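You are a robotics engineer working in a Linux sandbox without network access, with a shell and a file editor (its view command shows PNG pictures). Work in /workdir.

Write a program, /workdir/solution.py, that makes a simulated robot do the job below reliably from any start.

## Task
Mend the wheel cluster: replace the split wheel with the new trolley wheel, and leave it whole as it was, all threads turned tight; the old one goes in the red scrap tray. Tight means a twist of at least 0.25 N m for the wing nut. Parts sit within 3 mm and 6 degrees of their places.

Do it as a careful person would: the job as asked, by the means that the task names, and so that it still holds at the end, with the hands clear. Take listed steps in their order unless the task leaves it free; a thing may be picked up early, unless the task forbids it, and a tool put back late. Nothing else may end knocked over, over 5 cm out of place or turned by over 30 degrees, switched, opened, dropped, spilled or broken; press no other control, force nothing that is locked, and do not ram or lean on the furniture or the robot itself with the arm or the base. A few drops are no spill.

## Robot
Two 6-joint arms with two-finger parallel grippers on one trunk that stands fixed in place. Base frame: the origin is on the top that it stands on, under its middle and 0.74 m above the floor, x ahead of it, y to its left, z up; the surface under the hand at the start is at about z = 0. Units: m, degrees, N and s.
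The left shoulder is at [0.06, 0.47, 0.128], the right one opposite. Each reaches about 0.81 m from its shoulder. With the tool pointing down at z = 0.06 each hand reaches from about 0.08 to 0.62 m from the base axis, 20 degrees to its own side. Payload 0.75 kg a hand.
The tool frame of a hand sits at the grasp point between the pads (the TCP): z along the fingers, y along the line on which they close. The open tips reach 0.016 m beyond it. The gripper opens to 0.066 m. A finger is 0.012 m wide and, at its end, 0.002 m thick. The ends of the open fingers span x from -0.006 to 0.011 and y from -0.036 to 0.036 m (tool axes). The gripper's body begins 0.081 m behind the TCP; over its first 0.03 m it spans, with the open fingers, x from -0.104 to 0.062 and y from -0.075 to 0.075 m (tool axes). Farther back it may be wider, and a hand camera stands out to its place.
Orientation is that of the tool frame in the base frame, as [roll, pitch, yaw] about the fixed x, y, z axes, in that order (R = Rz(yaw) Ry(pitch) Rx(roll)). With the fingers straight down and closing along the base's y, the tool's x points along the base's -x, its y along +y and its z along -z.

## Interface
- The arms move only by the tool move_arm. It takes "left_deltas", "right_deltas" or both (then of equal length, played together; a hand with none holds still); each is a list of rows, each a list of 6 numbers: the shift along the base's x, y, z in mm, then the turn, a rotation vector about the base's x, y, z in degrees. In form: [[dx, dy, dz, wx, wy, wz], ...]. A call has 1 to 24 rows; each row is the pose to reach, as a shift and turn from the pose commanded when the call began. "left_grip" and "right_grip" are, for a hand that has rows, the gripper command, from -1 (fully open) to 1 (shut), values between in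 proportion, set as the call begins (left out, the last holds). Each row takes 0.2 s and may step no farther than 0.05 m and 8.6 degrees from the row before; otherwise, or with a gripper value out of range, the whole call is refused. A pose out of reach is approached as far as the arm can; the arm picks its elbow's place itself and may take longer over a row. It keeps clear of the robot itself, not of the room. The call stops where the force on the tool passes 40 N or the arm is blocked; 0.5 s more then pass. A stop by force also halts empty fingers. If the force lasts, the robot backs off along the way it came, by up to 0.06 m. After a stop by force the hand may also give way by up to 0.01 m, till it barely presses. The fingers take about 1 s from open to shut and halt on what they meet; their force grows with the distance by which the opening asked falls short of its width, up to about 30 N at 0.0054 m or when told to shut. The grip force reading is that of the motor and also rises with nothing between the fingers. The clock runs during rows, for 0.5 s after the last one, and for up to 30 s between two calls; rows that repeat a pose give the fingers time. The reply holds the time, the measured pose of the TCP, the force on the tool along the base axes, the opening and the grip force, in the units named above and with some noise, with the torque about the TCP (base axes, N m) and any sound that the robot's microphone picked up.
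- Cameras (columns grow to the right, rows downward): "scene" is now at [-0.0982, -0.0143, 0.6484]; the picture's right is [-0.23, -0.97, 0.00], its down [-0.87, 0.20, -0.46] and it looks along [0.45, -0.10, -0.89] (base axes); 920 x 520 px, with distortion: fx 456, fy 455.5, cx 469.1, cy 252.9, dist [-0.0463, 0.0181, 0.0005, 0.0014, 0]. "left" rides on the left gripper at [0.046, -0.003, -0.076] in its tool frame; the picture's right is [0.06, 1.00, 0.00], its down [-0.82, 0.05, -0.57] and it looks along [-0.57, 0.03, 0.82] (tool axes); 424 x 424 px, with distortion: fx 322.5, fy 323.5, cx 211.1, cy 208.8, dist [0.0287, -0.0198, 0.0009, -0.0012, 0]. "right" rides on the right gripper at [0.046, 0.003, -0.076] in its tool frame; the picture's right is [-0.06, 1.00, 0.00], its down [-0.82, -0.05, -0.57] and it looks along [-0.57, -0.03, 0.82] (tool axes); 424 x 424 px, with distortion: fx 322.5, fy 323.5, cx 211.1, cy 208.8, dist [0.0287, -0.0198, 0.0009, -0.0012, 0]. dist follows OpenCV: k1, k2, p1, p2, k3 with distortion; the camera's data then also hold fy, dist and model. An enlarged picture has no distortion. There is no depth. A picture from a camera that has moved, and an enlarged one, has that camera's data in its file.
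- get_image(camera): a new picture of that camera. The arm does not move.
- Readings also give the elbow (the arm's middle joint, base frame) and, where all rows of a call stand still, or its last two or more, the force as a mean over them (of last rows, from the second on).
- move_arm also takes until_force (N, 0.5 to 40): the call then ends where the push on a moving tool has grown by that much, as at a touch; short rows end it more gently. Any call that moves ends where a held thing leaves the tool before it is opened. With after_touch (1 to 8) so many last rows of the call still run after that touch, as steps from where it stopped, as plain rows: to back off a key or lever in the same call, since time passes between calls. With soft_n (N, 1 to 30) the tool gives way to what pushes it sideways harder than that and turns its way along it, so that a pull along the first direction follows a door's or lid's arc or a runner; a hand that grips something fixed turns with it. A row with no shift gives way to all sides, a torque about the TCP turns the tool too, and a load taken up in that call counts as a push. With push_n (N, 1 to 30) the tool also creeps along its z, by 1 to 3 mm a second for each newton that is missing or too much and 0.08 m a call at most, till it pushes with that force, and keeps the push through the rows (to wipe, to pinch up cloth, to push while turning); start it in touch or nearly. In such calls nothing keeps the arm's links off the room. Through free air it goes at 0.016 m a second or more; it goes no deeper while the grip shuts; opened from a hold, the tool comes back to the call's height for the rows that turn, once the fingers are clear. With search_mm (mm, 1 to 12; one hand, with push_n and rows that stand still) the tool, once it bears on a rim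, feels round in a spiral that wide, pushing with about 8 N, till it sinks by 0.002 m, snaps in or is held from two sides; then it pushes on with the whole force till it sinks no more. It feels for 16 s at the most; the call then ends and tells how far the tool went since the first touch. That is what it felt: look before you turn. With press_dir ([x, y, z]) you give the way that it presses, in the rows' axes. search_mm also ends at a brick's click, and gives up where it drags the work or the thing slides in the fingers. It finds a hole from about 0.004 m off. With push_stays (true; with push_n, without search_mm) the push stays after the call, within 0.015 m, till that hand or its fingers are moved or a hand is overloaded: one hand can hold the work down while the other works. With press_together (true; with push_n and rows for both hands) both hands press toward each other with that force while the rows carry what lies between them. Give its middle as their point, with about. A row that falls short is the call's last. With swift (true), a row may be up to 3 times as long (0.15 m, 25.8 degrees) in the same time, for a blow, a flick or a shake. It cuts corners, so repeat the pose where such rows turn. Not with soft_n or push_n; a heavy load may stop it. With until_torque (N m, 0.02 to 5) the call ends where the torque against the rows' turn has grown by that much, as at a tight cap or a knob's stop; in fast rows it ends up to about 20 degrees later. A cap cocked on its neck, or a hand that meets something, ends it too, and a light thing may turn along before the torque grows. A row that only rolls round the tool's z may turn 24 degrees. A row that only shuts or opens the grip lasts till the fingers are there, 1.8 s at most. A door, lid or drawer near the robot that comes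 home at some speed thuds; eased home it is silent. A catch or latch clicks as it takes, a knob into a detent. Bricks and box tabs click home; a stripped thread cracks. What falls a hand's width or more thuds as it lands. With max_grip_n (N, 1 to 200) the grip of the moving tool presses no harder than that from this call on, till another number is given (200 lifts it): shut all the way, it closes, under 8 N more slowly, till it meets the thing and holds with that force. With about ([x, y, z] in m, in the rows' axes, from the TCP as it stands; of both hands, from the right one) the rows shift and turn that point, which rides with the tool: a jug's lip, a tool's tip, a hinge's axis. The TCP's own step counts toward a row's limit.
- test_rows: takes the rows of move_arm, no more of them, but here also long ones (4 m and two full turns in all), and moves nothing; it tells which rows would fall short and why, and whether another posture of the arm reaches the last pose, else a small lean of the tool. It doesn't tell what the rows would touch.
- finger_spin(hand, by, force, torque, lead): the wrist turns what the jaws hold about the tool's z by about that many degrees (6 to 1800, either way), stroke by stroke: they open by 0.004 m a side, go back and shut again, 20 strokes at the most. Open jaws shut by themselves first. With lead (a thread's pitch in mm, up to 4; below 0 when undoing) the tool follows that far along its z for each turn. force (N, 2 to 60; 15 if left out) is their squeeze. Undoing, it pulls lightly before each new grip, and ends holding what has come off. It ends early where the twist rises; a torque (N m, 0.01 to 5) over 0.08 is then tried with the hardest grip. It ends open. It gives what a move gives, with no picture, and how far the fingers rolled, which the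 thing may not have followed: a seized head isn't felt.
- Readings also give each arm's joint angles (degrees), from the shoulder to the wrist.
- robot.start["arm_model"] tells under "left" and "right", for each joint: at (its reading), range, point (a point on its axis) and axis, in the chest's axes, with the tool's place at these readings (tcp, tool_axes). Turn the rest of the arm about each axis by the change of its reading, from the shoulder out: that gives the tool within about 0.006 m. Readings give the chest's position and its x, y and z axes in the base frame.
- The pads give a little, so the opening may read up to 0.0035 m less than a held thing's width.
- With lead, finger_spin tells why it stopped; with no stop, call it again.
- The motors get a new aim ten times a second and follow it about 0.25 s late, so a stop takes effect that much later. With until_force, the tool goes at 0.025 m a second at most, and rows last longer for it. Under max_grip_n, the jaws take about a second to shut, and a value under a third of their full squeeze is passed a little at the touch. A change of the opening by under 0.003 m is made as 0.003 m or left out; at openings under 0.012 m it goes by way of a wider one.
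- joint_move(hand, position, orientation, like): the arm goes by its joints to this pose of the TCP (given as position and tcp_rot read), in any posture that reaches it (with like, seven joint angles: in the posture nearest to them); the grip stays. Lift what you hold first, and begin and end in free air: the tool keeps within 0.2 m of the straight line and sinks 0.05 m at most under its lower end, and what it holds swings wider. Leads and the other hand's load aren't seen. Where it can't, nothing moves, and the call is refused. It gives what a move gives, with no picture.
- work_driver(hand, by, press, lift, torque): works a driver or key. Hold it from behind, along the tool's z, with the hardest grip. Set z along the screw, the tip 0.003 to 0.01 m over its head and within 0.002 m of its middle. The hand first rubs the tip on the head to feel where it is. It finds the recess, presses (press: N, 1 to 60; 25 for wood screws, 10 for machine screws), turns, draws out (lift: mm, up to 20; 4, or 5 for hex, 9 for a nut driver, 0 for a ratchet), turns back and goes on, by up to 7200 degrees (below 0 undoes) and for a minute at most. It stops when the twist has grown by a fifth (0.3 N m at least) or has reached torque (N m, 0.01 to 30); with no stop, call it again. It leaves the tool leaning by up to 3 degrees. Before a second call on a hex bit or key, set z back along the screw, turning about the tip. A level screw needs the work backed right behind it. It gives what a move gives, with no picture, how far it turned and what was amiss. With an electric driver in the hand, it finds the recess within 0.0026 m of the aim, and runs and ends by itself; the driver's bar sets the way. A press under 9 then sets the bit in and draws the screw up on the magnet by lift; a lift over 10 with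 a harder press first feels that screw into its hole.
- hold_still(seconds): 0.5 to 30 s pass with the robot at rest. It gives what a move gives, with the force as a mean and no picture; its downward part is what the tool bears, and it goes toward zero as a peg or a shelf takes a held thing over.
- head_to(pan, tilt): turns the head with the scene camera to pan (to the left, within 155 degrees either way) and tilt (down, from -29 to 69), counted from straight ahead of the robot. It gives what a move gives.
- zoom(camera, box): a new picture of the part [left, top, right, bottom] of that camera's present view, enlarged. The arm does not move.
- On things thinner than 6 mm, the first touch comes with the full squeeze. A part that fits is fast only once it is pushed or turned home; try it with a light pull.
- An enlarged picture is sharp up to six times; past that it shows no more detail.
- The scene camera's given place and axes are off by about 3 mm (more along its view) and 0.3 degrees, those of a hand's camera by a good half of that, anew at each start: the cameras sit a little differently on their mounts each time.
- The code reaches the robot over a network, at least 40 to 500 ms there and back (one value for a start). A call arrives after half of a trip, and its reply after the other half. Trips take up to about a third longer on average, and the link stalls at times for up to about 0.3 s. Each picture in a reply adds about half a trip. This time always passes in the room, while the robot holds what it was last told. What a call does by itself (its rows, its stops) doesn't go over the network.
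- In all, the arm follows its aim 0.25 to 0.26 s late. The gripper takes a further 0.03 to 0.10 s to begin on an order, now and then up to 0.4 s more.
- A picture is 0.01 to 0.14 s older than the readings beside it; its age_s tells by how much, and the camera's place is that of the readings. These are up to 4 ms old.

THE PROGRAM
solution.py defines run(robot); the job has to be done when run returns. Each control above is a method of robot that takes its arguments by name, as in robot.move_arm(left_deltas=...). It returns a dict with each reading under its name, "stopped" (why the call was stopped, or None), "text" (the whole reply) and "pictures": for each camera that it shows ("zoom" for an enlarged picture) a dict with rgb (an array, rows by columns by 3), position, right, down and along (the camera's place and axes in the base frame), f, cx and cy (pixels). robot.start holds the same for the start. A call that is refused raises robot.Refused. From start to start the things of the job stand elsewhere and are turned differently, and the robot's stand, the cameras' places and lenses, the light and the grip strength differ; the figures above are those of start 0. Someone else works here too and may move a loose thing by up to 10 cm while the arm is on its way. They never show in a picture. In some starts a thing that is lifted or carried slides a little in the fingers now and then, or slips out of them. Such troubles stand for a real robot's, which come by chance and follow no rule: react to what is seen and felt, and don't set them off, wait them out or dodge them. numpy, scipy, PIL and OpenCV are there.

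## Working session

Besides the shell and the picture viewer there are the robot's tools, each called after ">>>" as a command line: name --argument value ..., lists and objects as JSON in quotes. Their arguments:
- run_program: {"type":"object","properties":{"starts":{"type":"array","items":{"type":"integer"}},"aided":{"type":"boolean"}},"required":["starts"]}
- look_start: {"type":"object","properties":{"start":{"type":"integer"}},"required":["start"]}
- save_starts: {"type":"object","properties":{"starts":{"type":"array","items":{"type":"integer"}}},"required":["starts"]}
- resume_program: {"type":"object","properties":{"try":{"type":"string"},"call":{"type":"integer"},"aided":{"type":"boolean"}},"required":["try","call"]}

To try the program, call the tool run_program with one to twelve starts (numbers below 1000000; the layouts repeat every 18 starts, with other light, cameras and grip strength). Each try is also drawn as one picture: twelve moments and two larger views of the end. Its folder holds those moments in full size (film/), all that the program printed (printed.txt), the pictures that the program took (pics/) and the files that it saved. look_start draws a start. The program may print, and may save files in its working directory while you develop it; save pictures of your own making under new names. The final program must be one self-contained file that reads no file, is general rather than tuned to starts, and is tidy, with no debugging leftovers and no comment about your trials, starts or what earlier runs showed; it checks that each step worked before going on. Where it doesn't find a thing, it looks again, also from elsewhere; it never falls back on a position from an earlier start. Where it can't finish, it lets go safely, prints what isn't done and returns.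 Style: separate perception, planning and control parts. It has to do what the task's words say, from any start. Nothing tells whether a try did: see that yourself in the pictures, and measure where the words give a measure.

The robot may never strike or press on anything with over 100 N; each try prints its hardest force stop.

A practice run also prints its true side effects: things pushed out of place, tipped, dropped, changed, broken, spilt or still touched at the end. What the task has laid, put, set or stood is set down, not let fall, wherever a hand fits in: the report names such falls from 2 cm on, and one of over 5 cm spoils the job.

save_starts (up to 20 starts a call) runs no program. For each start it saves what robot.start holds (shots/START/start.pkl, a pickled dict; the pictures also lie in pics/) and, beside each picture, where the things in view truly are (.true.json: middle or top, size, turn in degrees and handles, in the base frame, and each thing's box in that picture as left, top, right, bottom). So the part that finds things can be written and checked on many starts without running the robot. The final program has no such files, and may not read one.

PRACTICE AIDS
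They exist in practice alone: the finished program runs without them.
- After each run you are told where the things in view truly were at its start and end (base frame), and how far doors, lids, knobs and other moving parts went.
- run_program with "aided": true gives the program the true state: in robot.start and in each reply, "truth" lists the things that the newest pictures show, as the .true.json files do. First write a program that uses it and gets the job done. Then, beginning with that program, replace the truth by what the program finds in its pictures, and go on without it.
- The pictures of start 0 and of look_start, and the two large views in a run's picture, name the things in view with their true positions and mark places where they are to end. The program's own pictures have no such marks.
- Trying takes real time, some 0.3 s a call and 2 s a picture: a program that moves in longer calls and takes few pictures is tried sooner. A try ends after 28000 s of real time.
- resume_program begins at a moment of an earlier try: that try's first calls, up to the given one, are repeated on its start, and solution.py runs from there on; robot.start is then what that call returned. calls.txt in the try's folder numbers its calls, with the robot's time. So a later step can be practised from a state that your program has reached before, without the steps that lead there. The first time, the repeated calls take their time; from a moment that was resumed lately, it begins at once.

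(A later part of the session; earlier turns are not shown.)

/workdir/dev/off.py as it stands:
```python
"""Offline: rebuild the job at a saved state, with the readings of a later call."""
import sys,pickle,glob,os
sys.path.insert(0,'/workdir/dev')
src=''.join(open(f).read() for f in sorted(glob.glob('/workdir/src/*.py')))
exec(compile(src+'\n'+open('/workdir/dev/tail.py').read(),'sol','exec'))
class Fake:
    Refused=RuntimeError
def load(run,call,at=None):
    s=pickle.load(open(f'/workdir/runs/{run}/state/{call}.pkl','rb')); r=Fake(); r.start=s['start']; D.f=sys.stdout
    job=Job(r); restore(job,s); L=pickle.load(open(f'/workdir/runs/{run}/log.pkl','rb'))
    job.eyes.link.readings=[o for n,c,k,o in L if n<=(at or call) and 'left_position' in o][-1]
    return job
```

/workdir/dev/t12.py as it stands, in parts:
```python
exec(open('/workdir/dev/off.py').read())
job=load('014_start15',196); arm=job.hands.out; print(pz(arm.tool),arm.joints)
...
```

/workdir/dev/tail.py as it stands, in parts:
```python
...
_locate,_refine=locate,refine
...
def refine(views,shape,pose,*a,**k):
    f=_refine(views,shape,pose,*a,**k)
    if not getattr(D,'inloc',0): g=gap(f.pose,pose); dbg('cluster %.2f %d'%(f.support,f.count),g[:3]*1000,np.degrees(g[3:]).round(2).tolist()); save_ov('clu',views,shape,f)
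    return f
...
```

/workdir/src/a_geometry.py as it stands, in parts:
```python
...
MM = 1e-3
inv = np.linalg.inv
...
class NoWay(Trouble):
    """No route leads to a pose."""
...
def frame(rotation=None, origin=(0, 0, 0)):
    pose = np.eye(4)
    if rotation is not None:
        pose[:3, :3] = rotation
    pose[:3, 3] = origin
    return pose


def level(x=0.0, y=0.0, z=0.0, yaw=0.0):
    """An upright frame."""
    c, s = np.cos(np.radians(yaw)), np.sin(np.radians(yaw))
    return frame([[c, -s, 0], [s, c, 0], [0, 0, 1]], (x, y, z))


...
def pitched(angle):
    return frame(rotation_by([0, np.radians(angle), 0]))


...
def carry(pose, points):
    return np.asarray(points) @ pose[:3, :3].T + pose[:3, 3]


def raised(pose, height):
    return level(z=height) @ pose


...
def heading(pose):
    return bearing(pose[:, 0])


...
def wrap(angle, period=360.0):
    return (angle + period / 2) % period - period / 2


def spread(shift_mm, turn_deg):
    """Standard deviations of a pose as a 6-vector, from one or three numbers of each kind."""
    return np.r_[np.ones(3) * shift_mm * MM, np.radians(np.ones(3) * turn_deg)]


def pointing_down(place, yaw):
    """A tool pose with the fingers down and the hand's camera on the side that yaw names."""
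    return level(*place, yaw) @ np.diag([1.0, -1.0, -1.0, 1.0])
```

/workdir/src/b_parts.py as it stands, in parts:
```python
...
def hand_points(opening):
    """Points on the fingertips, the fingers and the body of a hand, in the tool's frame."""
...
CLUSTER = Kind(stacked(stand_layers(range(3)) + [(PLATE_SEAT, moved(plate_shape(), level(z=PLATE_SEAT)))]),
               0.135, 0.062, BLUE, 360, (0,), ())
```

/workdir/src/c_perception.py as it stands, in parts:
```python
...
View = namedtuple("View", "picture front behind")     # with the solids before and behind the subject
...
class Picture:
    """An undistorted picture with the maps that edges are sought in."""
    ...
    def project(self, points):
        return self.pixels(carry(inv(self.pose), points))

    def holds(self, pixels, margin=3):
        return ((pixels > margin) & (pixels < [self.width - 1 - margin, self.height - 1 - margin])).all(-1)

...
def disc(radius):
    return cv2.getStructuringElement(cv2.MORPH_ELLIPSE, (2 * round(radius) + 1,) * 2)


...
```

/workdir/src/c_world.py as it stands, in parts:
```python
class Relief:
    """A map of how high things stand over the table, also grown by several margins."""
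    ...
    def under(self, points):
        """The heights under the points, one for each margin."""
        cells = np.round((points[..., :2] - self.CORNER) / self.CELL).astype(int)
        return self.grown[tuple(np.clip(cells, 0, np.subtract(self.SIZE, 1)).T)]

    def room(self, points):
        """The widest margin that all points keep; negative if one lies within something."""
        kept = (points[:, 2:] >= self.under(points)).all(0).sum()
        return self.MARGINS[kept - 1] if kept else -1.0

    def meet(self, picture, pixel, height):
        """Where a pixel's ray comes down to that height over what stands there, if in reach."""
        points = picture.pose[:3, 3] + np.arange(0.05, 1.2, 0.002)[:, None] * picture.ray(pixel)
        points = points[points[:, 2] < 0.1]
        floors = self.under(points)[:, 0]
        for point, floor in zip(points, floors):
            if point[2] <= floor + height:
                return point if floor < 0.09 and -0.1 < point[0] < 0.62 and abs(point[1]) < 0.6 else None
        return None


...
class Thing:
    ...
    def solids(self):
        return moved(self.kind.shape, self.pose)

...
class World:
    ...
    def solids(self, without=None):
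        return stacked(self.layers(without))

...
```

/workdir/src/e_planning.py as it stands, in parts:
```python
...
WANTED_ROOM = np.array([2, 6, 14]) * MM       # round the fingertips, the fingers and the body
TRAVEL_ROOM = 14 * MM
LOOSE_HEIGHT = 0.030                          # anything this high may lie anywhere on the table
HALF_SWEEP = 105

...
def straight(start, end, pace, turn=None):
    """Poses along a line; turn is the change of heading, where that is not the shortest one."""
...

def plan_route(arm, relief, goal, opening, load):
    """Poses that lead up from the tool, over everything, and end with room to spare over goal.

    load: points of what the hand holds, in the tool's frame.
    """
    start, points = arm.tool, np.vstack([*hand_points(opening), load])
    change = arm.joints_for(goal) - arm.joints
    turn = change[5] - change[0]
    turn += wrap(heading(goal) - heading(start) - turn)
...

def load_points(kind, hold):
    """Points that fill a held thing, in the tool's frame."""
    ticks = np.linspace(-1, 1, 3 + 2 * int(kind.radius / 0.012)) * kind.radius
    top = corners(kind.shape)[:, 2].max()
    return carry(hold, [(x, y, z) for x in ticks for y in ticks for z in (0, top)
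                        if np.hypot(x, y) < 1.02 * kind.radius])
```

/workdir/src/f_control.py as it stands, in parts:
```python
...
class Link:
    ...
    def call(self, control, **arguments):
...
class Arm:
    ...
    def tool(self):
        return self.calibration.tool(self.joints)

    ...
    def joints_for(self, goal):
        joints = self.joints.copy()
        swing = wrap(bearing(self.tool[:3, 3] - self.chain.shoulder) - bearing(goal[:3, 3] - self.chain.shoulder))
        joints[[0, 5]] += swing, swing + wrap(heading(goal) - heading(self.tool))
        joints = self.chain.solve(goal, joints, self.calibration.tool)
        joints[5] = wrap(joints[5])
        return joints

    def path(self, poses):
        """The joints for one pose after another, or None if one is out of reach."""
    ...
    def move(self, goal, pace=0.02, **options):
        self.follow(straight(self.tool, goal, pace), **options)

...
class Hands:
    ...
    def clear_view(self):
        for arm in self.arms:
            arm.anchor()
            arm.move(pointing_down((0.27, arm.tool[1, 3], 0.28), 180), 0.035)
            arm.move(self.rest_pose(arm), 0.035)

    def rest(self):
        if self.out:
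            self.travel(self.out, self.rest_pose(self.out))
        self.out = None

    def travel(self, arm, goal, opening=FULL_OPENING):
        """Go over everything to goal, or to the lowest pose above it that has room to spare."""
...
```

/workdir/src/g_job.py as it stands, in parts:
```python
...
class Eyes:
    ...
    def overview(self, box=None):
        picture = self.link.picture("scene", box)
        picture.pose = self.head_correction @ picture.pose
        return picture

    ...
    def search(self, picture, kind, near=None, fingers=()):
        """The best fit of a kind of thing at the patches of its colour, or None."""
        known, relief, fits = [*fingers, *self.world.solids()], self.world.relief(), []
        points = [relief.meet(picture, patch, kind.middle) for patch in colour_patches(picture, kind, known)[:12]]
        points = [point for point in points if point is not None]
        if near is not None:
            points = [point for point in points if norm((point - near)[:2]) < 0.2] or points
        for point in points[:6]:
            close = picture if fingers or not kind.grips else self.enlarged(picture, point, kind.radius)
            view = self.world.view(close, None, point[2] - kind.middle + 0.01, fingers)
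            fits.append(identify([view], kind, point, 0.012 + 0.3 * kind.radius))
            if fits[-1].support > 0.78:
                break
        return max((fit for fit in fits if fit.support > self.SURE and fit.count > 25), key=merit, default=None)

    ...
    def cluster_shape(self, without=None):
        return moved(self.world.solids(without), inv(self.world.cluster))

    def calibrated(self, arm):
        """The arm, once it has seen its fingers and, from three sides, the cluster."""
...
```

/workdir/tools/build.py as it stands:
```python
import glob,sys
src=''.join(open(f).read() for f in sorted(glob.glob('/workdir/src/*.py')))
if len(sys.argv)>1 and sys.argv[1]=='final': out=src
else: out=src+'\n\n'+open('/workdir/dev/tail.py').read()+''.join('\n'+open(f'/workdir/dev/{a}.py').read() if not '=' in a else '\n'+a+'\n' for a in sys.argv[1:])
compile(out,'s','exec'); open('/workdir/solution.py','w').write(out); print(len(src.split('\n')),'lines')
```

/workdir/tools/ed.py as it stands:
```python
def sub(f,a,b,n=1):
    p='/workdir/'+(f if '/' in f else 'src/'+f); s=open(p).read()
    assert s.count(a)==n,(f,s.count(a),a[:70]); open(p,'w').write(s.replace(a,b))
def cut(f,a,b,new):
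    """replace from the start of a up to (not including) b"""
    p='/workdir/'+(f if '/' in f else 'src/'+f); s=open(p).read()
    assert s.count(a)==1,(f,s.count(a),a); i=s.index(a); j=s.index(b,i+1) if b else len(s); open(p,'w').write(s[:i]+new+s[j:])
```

View /workdir/view/m.png

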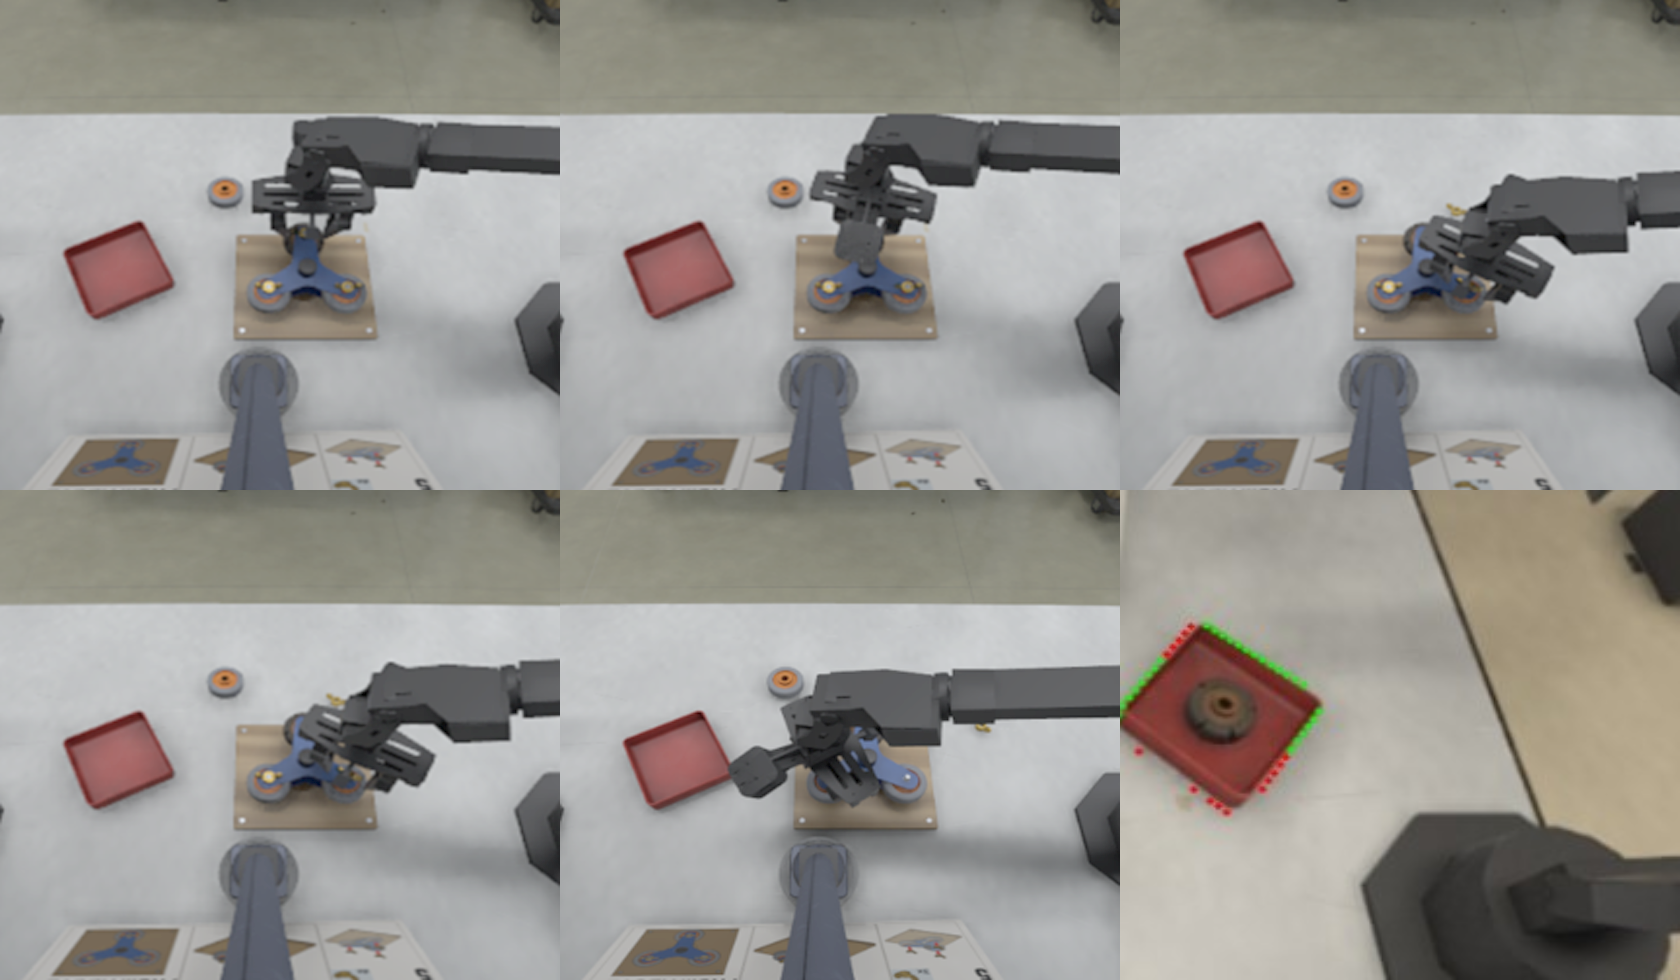

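```bash
cd /workdir; cat > dev/carve.py <<'E'
def HOOK(job,st):
    def go():
        eyes=job.eyes; arm=eyes.calibrated(job.hands.arms[0]); job.hands.rest(); out=[]
        for pan,tilt in((10,55),):
            eyes.link.call('head_to',pan=pan,tilt=tilt); bg=eyes.overview()
            f=refine([View(bg,[],[])],eyes.cluster_shape(),job.world.cluster,job.world.cluster,spread(4,.3))
            eyes.head_correction=job.world.cluster@inv(f.pose)@eyes.head_correction; bg=eyes.overview()
            for yaw in(-120,-165,150,105,60,15,-30):
                job.hands.travel(arm,pointing_down((.3,.0,.13),yaw)); p=eyes.overview(); out.append((arm.tool,p.rgb,p.pose,p.focal,p.centre))
            for yaw,pt in((90,35),(90,-35),(-150,30),(180,-30)):
                arm.move(pointing_down((.3,.05,.15),heading(arm.tool)));job.hands.travel(arm,pointing_down((.3,.05,.15),yaw)@pitched(pt)); p=eyes.overview(); out.append((arm.tool,p.rgb,p.pose,p.focal,p.centre))
        pickle.dump((bg.rgb,out),open('carve.pkl','wb')); return True
    return [st[0],('carve',None,go)]
E
cat > /tmp/e.py <<'E'
exec(open('/workdir/tools/ed.py').read())
sub('f_control.py','''            arm.move(pointing_down((0.27, arm.tool[1, 3], 0.28), 180), 0.035)
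''','')
sub('g_job.py','''        known, relief, fits = [*fingers, *self.world.solids()], self.world.relief(), []
''','''        known, fits = [*fingers, *self.world.solids()], []
        relief = self.world.relief() if kind.grips else Relief([], self.world.clutter)
''')
E
python3 /tmp/e.py; python3 tools/build.py carve
```

```text
1747 lines
```

>>> run_program --starts '[15]' --aided true

```text
start 15: the program ran to its end; ended at 31 s after 16 calls; force stops 0; side effects: none; picture: runs/015_start15/film.png
truly, at the start (base frame, m): trolley wheel middle [0.13, -0.013, 0.047], turned 90.0 degrees; trolley wheel middle [0.13, -0.117, 0.047], turned 90.0 degrees; trolley wheel middle [0.336, 0.055, 0.014], turned -160.0 degrees; star plate middle [0.175, -0.065, 0.073], turned 90.0 degrees; wing nut middle [0.13, -0.013, 0.075], turned 90.0 degrees; wing nut middle [0.13, -0.117, 0.075], turned 90.0 degrees; wing nut middle [0.22, -0.065, 0.075], turned 90.0 degrees; split wheel middle [0.22, -0.065, 0.047], turned 90.0 degrees; red scrap tray top [0.184, 0.208, 0.004], turned 28.0 degrees; scrap tray middle [0.184, 0.208, 0.015], turned 28.0 degrees
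truly, at the end (base frame, m): trolley wheel middle [0.13, -0.013, 0.047], turned 90.0 degrees; trolley wheel middle [0.13, -0.117, 0.047], turned 90.0 degrees; trolley wheel middle [0.336, 0.055, 0.014], turned -160.0 degrees; star plate middle [0.175, -0.065, 0.073], turned 90.0 degrees; wing nut middle [0.13, -0.013, 0.075], turned 90.0 degrees; wing nut middle [0.13, -0.117, 0.075], turned 90.0 degrees; wing nut middle [0.22, -0.065, 0.075], turned 90.0 degrees; split wheel middle [0.22, -0.065, 0.047], turned 90.0 degrees; red scrap tray top [0.184, 0.208, 0.004], turned 28.0 degrees; wheel cluster leaflet middle [-0.159, 0.028, 0.133], turned 91.0 degrees; scrap tray middle [0.184, 0.208, 0.015], turned 28.0 degrees
Done: find the parts.
Stopped: the left hand's camera does not make out the cluster. Not done: carve.
The hands are not clear: there is no clear way for the hand.
```

```bash
cd /workdir; cat runs/015_start15/dbg.txt | cut -c1-180
```

```text
   0    0.0  == find the parts
   4    8.9  find_cluster 
   6   10.6   locate 0.86 264 (157.9 -60.6 1.0 h-180.0 l0.3)
   6   10.6   -> ('(157.9 -60.6 0.0 h-180.0 l0.0)', 0)
   6   10.6  find scrap tray
   8   13.6   locate 0.98 50 (183.9 212.7 -2.5 h28.0 l0.1)
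   8   13.6   -> (183.9 212.7 0.0 h28.0 l0.0)truth-est [-2.  -0.3  0. ] yaw 28.0 tilt 0
   8   13.6  find new wheel
  11   15.7   locate 0.85 188 (332.8 58.4 -0.3 h0.3 l0.8)
  11   15.7   -> (332.8 58.4 0.0 h0.3 l0.0)truth-est [ 1.1  1.1 -0. ] yaw -160.0 tilt 0
  15   30.0  travel left (97.0 -44.3 155.0 h165.0 l0.0) -> (97.1 -42.9 162.0 h165.2 l0.8)
  16   30.0  locate 0.92 206 (98.1 -42.3 161.2 h165.1 l0.7)
  16   30.0  locate 0.94 494 (171.0 -61.4 -0.6 h172.7 l2.9)
  16   30.0  !! travel left (157.9 2.4 155.0 h90.0 l0.0) NoWay there is no clear way for the hand
  16   30.0  !! travel left (210.9 -27.7 155.0 h0.0 l0.0) NoWay there is no clear way for the hand
  16   30.0  !! travel left (202.4 -16.1 155.0 h45.0 l0.0) NoWay there is no clear way for the hand
  16   30.0  !! travel left (270.0 460.0 290.0 h180.0 l0.0) NoWay there is no clear way for the hand
  16   30.0  END real 39 cpu 8
```

```bash
cd /workdir; cat > /tmp/e.py <<'E'
exec(open('/workdir/tools/ed.py').read())
cut('e_planning.py','def plan_route(','def load_points','''def arched(relief, track, points):
    """The track, lifted so that points that ride with the tool pass over all that is low.

    It rises on the spot, and comes down at its end as far as there is room to spare.
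    """
    poses, start = np.array(track), track[0]
    heights, ceiling = poses[:, 2, 3].copy(), max(poses[:, 2, 3].max(), 0.11) + 0.07
    for index, pose in enumerate(poses):
        spots = carry(pose, points)
        needed = pose[2, 3] + np.maximum(relief.under(spots)[:, -1], TRAVEL_HEIGHT) - spots[:, 2]
        heights[index] = needed[needed < ceiling].max(initial=pose[2, 3])
    end = raised(track[-1], heights[-1] - track[-1][2, 3])
    arch = np.minimum(np.maximum.accumulate(heights), np.maximum.accumulate(heights[::-1])[::-1])
    poses[:, 2, 3] = np.max([arch, np.r_[arch[1:], 0], np.r_[0, arch[:-1]]], axis=0)
    return straight(start, poses[0], 0.012) + list(poses[1:]) + straight(poses[-1], end, 0.015)


def plan_route(arm, relief, goal, opening, load):
    """Poses that lead from the tool, over and round everything, to a little above goal.

    load: points of what the hand holds, in the tool's frame.
    """
    start, points = arm.tool, np.vstack([*hand_points(opening), load])
    change = arm.joints_for(goal) - arm.joints
    turn = change[5] - change[0]
    turn += wrap(heading(goal) - heading(start) - turn)
    _, y, z = (start + goal)[:3, 3] / 2
    tracks = [straight(start, goal, 0.02, turn)]
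    for hub in (goal[:3, 3], start[:3, 3], (0.21, y, z), (0.23, arm.side * 0.2, z)):
        before, after = frame(start[:3, :3], hub), frame(goal[:3, :3], hub)
        tracks.append(straight(start, before, 0.02) + straight(before, after, 0.02, turn)
                      + straight(after, goal, 0.02))
    routes = []
    for track in tracks:
        route = arched(relief, [start] + track, points)
        intrusions = np.array([relief.intrusions(carry(pose, points)) for pose in route])
        if intrusions[:, 0].max() <= intrusions[0, 0]:
            closeness = np.count_nonzero(intrusions, axis=1).sum()
            routes.append((len(route) + 2 * closeness + max(pose[2, 3] for pose in route) / 0.004, route))
    for _, route in sorted(routes, key=lambda entry: entry[0]):
        if arm.path(route) is not None:
            return route
    raise NoWay("there is no clear way for the hand")


''')
sub('e_planning.py','''TRAVEL_ROOM = 14 * MM
LOOSE_HEIGHT = 0.030                          # anything this high may lie anywhere on the table
''','''TRAVEL_HEIGHT = 0.044                         # clears any loose part, wherever it may lie
''')
cut('c_world.py','    def room(self','    def meet','''    def intrusions(self, points):
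        """How many of the points lie within each margin round the things."""
        return (points[:, 2:] < self.under(points)).sum(0)

    def room(self, points):
        """The widest margin that all points keep; negative if one lies within something."""
        kept = (self.intrusions(points) == 0).sum()
        return self.MARGINS[kept - 1] if kept else -1.0

''')
sub('dev/carve.py','arms[0]','arms[1]'); sub('dev/carve.py','((10,55),)','((-10,55),)'); sub('dev/carve.py',',.05,',',-.05,',2); sub('dev/carve.py','(.3,.0,.13)','(.3,-.05,.13)')
sub('dev/carve.py','(-120,-165,150,105,60,15,-30)','(120,165,-150,-105,-60,-15,30,75)')
E
python3 /tmp/e.py; python3 tools/build.py carve
```

```text
1760 lines
```

>>> run_program --starts '[15]' --aided true

```text
start 15: the program ran to its end; ended at 112 s after 50 calls; force stops 0; side effects: none; picture: runs/016_start15/film.png
truly, at the start (base frame, m): trolley wheel middle [0.13, -0.013, 0.047], turned 90.0 degrees; trolley wheel middle [0.13, -0.117, 0.047], turned 90.0 degrees; trolley wheel middle [0.336, 0.055, 0.014], turned -160.0 degrees; star plate middle [0.175, -0.065, 0.073], turned 90.0 degrees; wing nut middle [0.13, -0.013, 0.075], turned 90.0 degrees; wing nut middle [0.13, -0.117, 0.075], turned 90.0 degrees; wing nut middle [0.22, -0.065, 0.075], turned 90.0 degrees; split wheel middle [0.22, -0.065, 0.047], turned 90.0 degrees; red scrap tray top [0.184, 0.208, 0.004], turned 28.0 degrees; scrap tray middle [0.184, 0.208, 0.015], turned 28.0 degrees
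truly, at the end (base frame, m): trolley wheel middle [0.13, -0.013, 0.047], turned 90.0 degrees; trolley wheel middle [0.13, -0.117, 0.047], turned 90.0 degrees; trolley wheel middle [0.336, 0.055, 0.014], turned -160.0 degrees; star plate middle [0.175, -0.065, 0.073], turned 90.0 degrees; wing nut middle [0.13, -0.013, 0.075], turned 90.0 degrees; wing nut middle [0.13, -0.117, 0.075], turned 90.0 degrees; wing nut middle [0.22, -0.065, 0.075], turned 90.0 degrees; split wheel middle [0.22, -0.065, 0.047], turned 90.0 degrees; red scrap tray top [0.184, 0.208, 0.004], turned 28.0 degrees; scrap tray middle [0.184, 0.208, 0.015], turned 28.0 degrees
Done: find the parts.
Stopped: there is no clear way for the hand. Not done: carve.
```

```bash
cd /workdir; tail -16 runs/016_start15/dbg.txt | cut -c1-150; ls runs/016_start15/pics | grep png | tr '\n' ' '; ls runs/016_start15/state
```

```text
  19   41.8  travel right (218.7 -76.9 155.0 h-15.0 l0.0) -> (219.8 -76.4 156.0 h-15.1 l0.3)
  20   41.8  locate 0.97 467 (157.6 -59.8 -0.1 h-179.9 l0.1)
  22   50.8  travel right (270.0 -460.0 290.0 h180.0 l0.0) -> (271.7 -459.9 287.6 h-180.0 l0.6)
  24   52.2  cluster 0.97 255 [0.6 0.4 0.3] [0.13, 0.13, 0.0]
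  27   60.7  travel right (300.0 -50.0 130.0 h120.0 l0.0) -> (300.6 -49.3 136.2 h120.2 l0.9)
  29   64.4  travel right (300.0 -50.0 130.0 h165.0 l0.0) -> (299.6 -50.3 131.9 h165.2 l0.0)
  31   68.1  travel right (300.0 -50.0 130.0 h-150.0 l0.0) -> (300.1 -49.3 128.9 h-149.9 l0.1)
  33   71.8  travel right (300.0 -50.0 130.0 h-105.0 l0.0) -> (300.3 -49.2 132.7 h-105.1 l0.4)
  35   75.6  travel right (300.0 -50.0 130.0 h-60.0 l0.0) -> (299.7 -50.4 130.8 h-59.9 l0.1)
  37   79.2  travel right (300.0 -50.0 130.0 h-15.0 l0.0) -> (299.1 -51.4 128.2 h-15.0 l0.3)
  39   82.9  travel right (300.0 -50.0 130.0 h30.0 l0.0) -> (299.3 -50.8 130.0 h29.9 l0.2)
  43   96.1  travel right (300.0 -50.0 130.0 h75.0 l0.0) -> (300.5 -49.3 129.4 h75.0 l0.1)
  46  101.5  travel right (300.0 -50.0 150.0 h90.0 l35.0) -> (300.7 -49.9 147.7 h90.1 l34.6)
  48  104.3  !! travel right (300.0 -50.0 150.0 h90.0 l35.0) NoWay there is no clear way for the hand
  50  111.8  travel right (270.0 -460.0 290.0 h180.0 l0.0) -> (269.9 -458.9 290.7 h-179.9 l0.1)
  50  111.8  END real 140 cpu 13
000_left.png 000_right.png 000_scene.png 008_scene.png 010_scene.png 012_scene.png 013_zoom.png 015_scene.png 019_right.png 022_right.png 025_right.png 030_scene.png 031_scene.png 035_scene.png 037_scene.png 039_scene.png 041_scene.png 043_scene.png 045_scene.png 047_scene.png 053_scene.png 057_scene.png 
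```

```bash
cd /workdir; cat > dev/t13.py <<'E'
exec(open('/workdir/dev/off.py').read())
import json,re
R='/workdir/runs/016_start15/'
st=pickle.load(open(glob.glob(R+'state/*')[0],'rb'))
def P(n):
    d=json.load(open(R+f'pics/{n}_scene.json')); d['rgb']=cv2.imread(R+f'pics/{n}_scene.png')[...,::-1]; p=Picture(d); p.pose=st['hc']@p.pose; return p
bg=P('031')
T=[pointing_down(np.array(p)*MM,h) for p,h in [((300.6,-49.3,136.2),120.2),((299.6,-50.3,131.9),165.2),((300.1,-49.3,128.9),-149.9),((300.3,-49.2,132.7),-105.1),((299.7,-50.4,130.8),-59.9),((299.1,-51.4,128.2),-15),((299.3,-50.8,130),29.9),((300.5,-49.3,129.4),75)]]+[pointing_down((.3007,-.0499,.1477),90)@pitched(34.6)]
xs=np.arange(-150,101,2);ys=np.arange(-100,101,2);zs=np.arange(-220,21,2)
G=np.stack(np.meshgrid(xs,ys,zs,indexing='ij'),-1)*MM; out=np.zeros(G.shape[:3],int); ims=[]
for n,t in zip('035 037 039 041 043 045 047 053 057'.split(),T):
    p=P(n); dark=cv2.dilate(((p.rgb.mean(2)<125)&(np.ptp(p.rgb,axis=2)<22)).astype(np.uint8),disc(1))
    s=np.round(p.project(carry(t,G))).astype(int); ok=p.holds(s,0); s[~ok]=0
    out+=(dark[s[...,1],s[...,0]]==0)&ok
    im=np.ascontiguousarray(p.rgb[...,::-1].astype(np.uint8)); c=p.project(carry(t,[0,0,-.08])).astype(int); y0=max(c[1]-100,0); ims.append(cv2.resize(im[y0:y0+200,c[0]-130:c[0]+130],(390,300)))
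V=out==0
def im(a): return cv2.resize((a*255).astype(np.uint8),None,fx=3,fy=3,interpolation=0)
for z in range(-200,-39,10):
    v=V[:,:,list(zs).index(z)]; i,j=np.nonzero(v)
    def yr(x): 
        k=np.nonzero(v[list(xs).index(x)])[0]; return (int(ys[k.min()]),int(ys[k.max()])) if len(k) else None
    print(z,(xs[i.min()],xs[i.max()]) if len(i) else None,[(x,yr(x)) for x in(-120,-100,-70,-50,-30,0,30,50,60) if yr(x)])
a=np.hstack([im(V[:,50].T),im(V[:,:,(zs>=-130)&(zs<=-80)].any(2).T).repeat(1,0)[:0].reshape(0,378).repeat(1,0) if 0 else cv2.resize(im(V[:,:,(zs>=-130)&(zs<=-80)].any(2).T),(378,363))])
a=cv2.cvtColor(cv2.copyMakeBorder(a,0,0,0,1170-a.shape[1],0),cv2.COLOR_GRAY2BGR)
cv2.imwrite('view/m.png',np.vstack([np.hstack(ims[:3]),np.hstack(ims[3:6]),np.hstack(ims[6:]),a]))
E
python3 dev/t13.py | sed 's/np.int64//g'
```

```text
Traceback (most recent call last):
  File "/workdir/dev/t13.py", line 4, in <module>
    st=pickle.load(open(glob.glob(R+'state/*')[0],'rb'))
                        ~~~~~~~~~~~~~~~~~~~~~~^^^
IndexError: list index out of range
```

View /workdir/view/m.png

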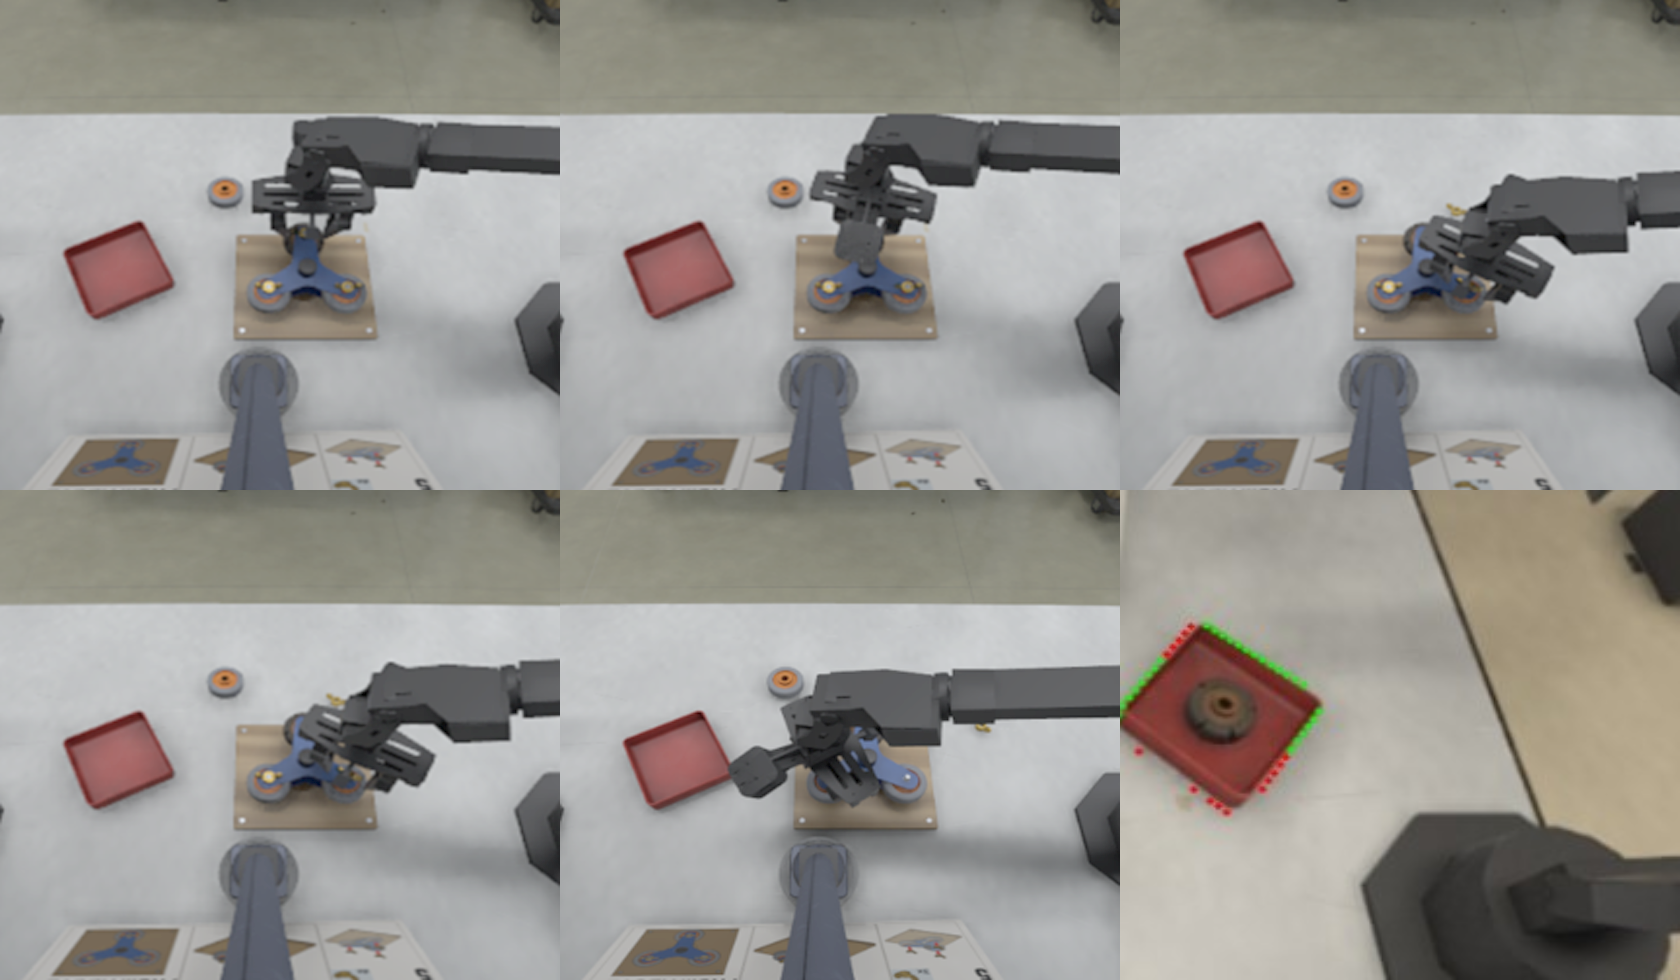

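```bash
cd /workdir; python3 - <<'E'
s=open('dev/t13.py').read()
s=s.replace("st=pickle.load(open(glob.glob(R+'state/*')[0],'rb'))","st={'hc':np.eye(4)}")
s=s.replace("bg=P('031')","bg=P('031'); C=level(.1579,-.0606,0,180); f=_locate([View(bg,[],[])],CLUSTER.shape,[C],spread(8,.3),.02); st['hc']=C@inv(f.pose); print(f.support)")
open('dev/t13.py','w').write(s)
E
python3 dev/t13.py | sed 's/np.int64//g' && python3 -c "
import cv2; a=cv2.imread('/workdir/view/m.png'); cv2.imwrite('/workdir/view/m2.jpg',a)"
```

```text
   0    0.0  cluster 0.86 272 [0.5 0.3 1.1] [0.22, 0.23, 0.02]
   0    0.0  cluster 0.31 98 [-2.4  1.6 12. ] [-0.01, -0.14, 0.02]
0.8634920634920635
-200 ((-132), (100)) [(-120, (46, 70)), (-100, (-4, 72)), (-70, (-22, 84)), (-50, (-32, 100)), (-30, (-44, 92)), (0, (-60, 100)), (30, (-96, 100)), (50, (-86, 70)), (60, (-88, 100))]
-190 ((-124), (100)) [(-120, (58, 60)), (-100, (8, 72)), (-70, (-12, 68)), (-50, (-24, 88)), (-30, (-36, 84)), (0, (-94, 92)), (30, (-100, 80)), (50, (-84, 100)), (60, (-86, 100))]
-180 ((-108), (100)) [(-100, (54, 72)), (-70, (-6, 72)), (-50, (-16, 86)), (-30, (-28, 76)), (0, (-78, 76)), (30, (-94, 64)), (50, (-72, 96)), (60, (-72, 100))]
-170 ((-100), (100)) [(-100, (68, 68)), (-70, (2, 72)), (-50, (-10, 68)), (-30, (-62, 66)), (0, (-62, 72)), (30, (-88, 82)), (50, (-64, 84)), (60, (-66, 90))]
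-160 ((-84), (98)) [(-70, (18, 72)), (-50, (-54, 68)), (-30, (-82, 58)), (0, (-60, 70)), (30, (-80, 82)), (50, (-52, 78)), (60, (-56, 78))]
-150 ((-78), (92)) [(-70, (18, 66)), (-50, (-48, 54)), (-30, (-68, 52)), (0, (-56, 54)), (30, (-72, 68)), (50, (-42, 76)), (60, (-46, 60))]
-140 ((-80), (82)) [(-70, (-40, 56)), (-50, (-38, 38)), (-30, (-52, 48)), (0, (-40, 42)), (30, (-62, 52)), (50, (-32, 62)), (60, (-36, 60))]
-130 ((-98), (64)) [(-70, (-32, 18)), (-50, (-30, 28)), (-30, (-36, 48)), (0, (-54, 72)), (30, (-50, 40)), (50, (-44, 60)), (60, (-20, -2))]
-120 ((-112), (60)) [(-100, (-24, 24)), (-70, (-32, 22)), (-50, (-16, 20)), (-30, (-26, 46)), (0, (-60, 58)), (30, (-40, 42)), (50, (-36, 44)), (60, (-6, -4))]
-110 ((-114), (50)) [(-100, (-28, 24)), (-70, (-26, 22)), (-50, (-10, 10)), (-30, (-24, 32)), (0, (-74, 74)), (30, (-28, 36)), (50, (-16, -16))]
-100 ((-108), (48)) [(-100, (-26, 22)), (-70, (4, 16)), (-50, (-2, 2)), (-30, (-42, 36)), (0, (-74, 76)), (30, (-20, 28))]
-90 ((-102), (60)) [(-100, (-8, 18)), (-30, (-40, 52)), (0, (-76, 74)), (30, (-24, 20)), (50, (-4, 10)), (60, (2, 4))]
-80 ((-38), (62)) [(-30, (-10, 12)), (0, (-76, 76)), (30, (-2, 6)), (50, (-6, 12)), (60, (-4, 12))]
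-70 ((-38), (54)) [(-30, (-2, 56)), (0, (-74, 72)), (30, (0, 0)), (50, (-4, 10))]
-60 ((-36), (30)) [(-30, (0, 50)), (0, (-72, 72)), (30, (48, 54))]
-50 ((-30), (30)) [(-30, (2, 10)), (0, (-68, 68)), (30, (-48, 50))]
-40 ((-26), (26)) [(0, (-60, 60))]
```

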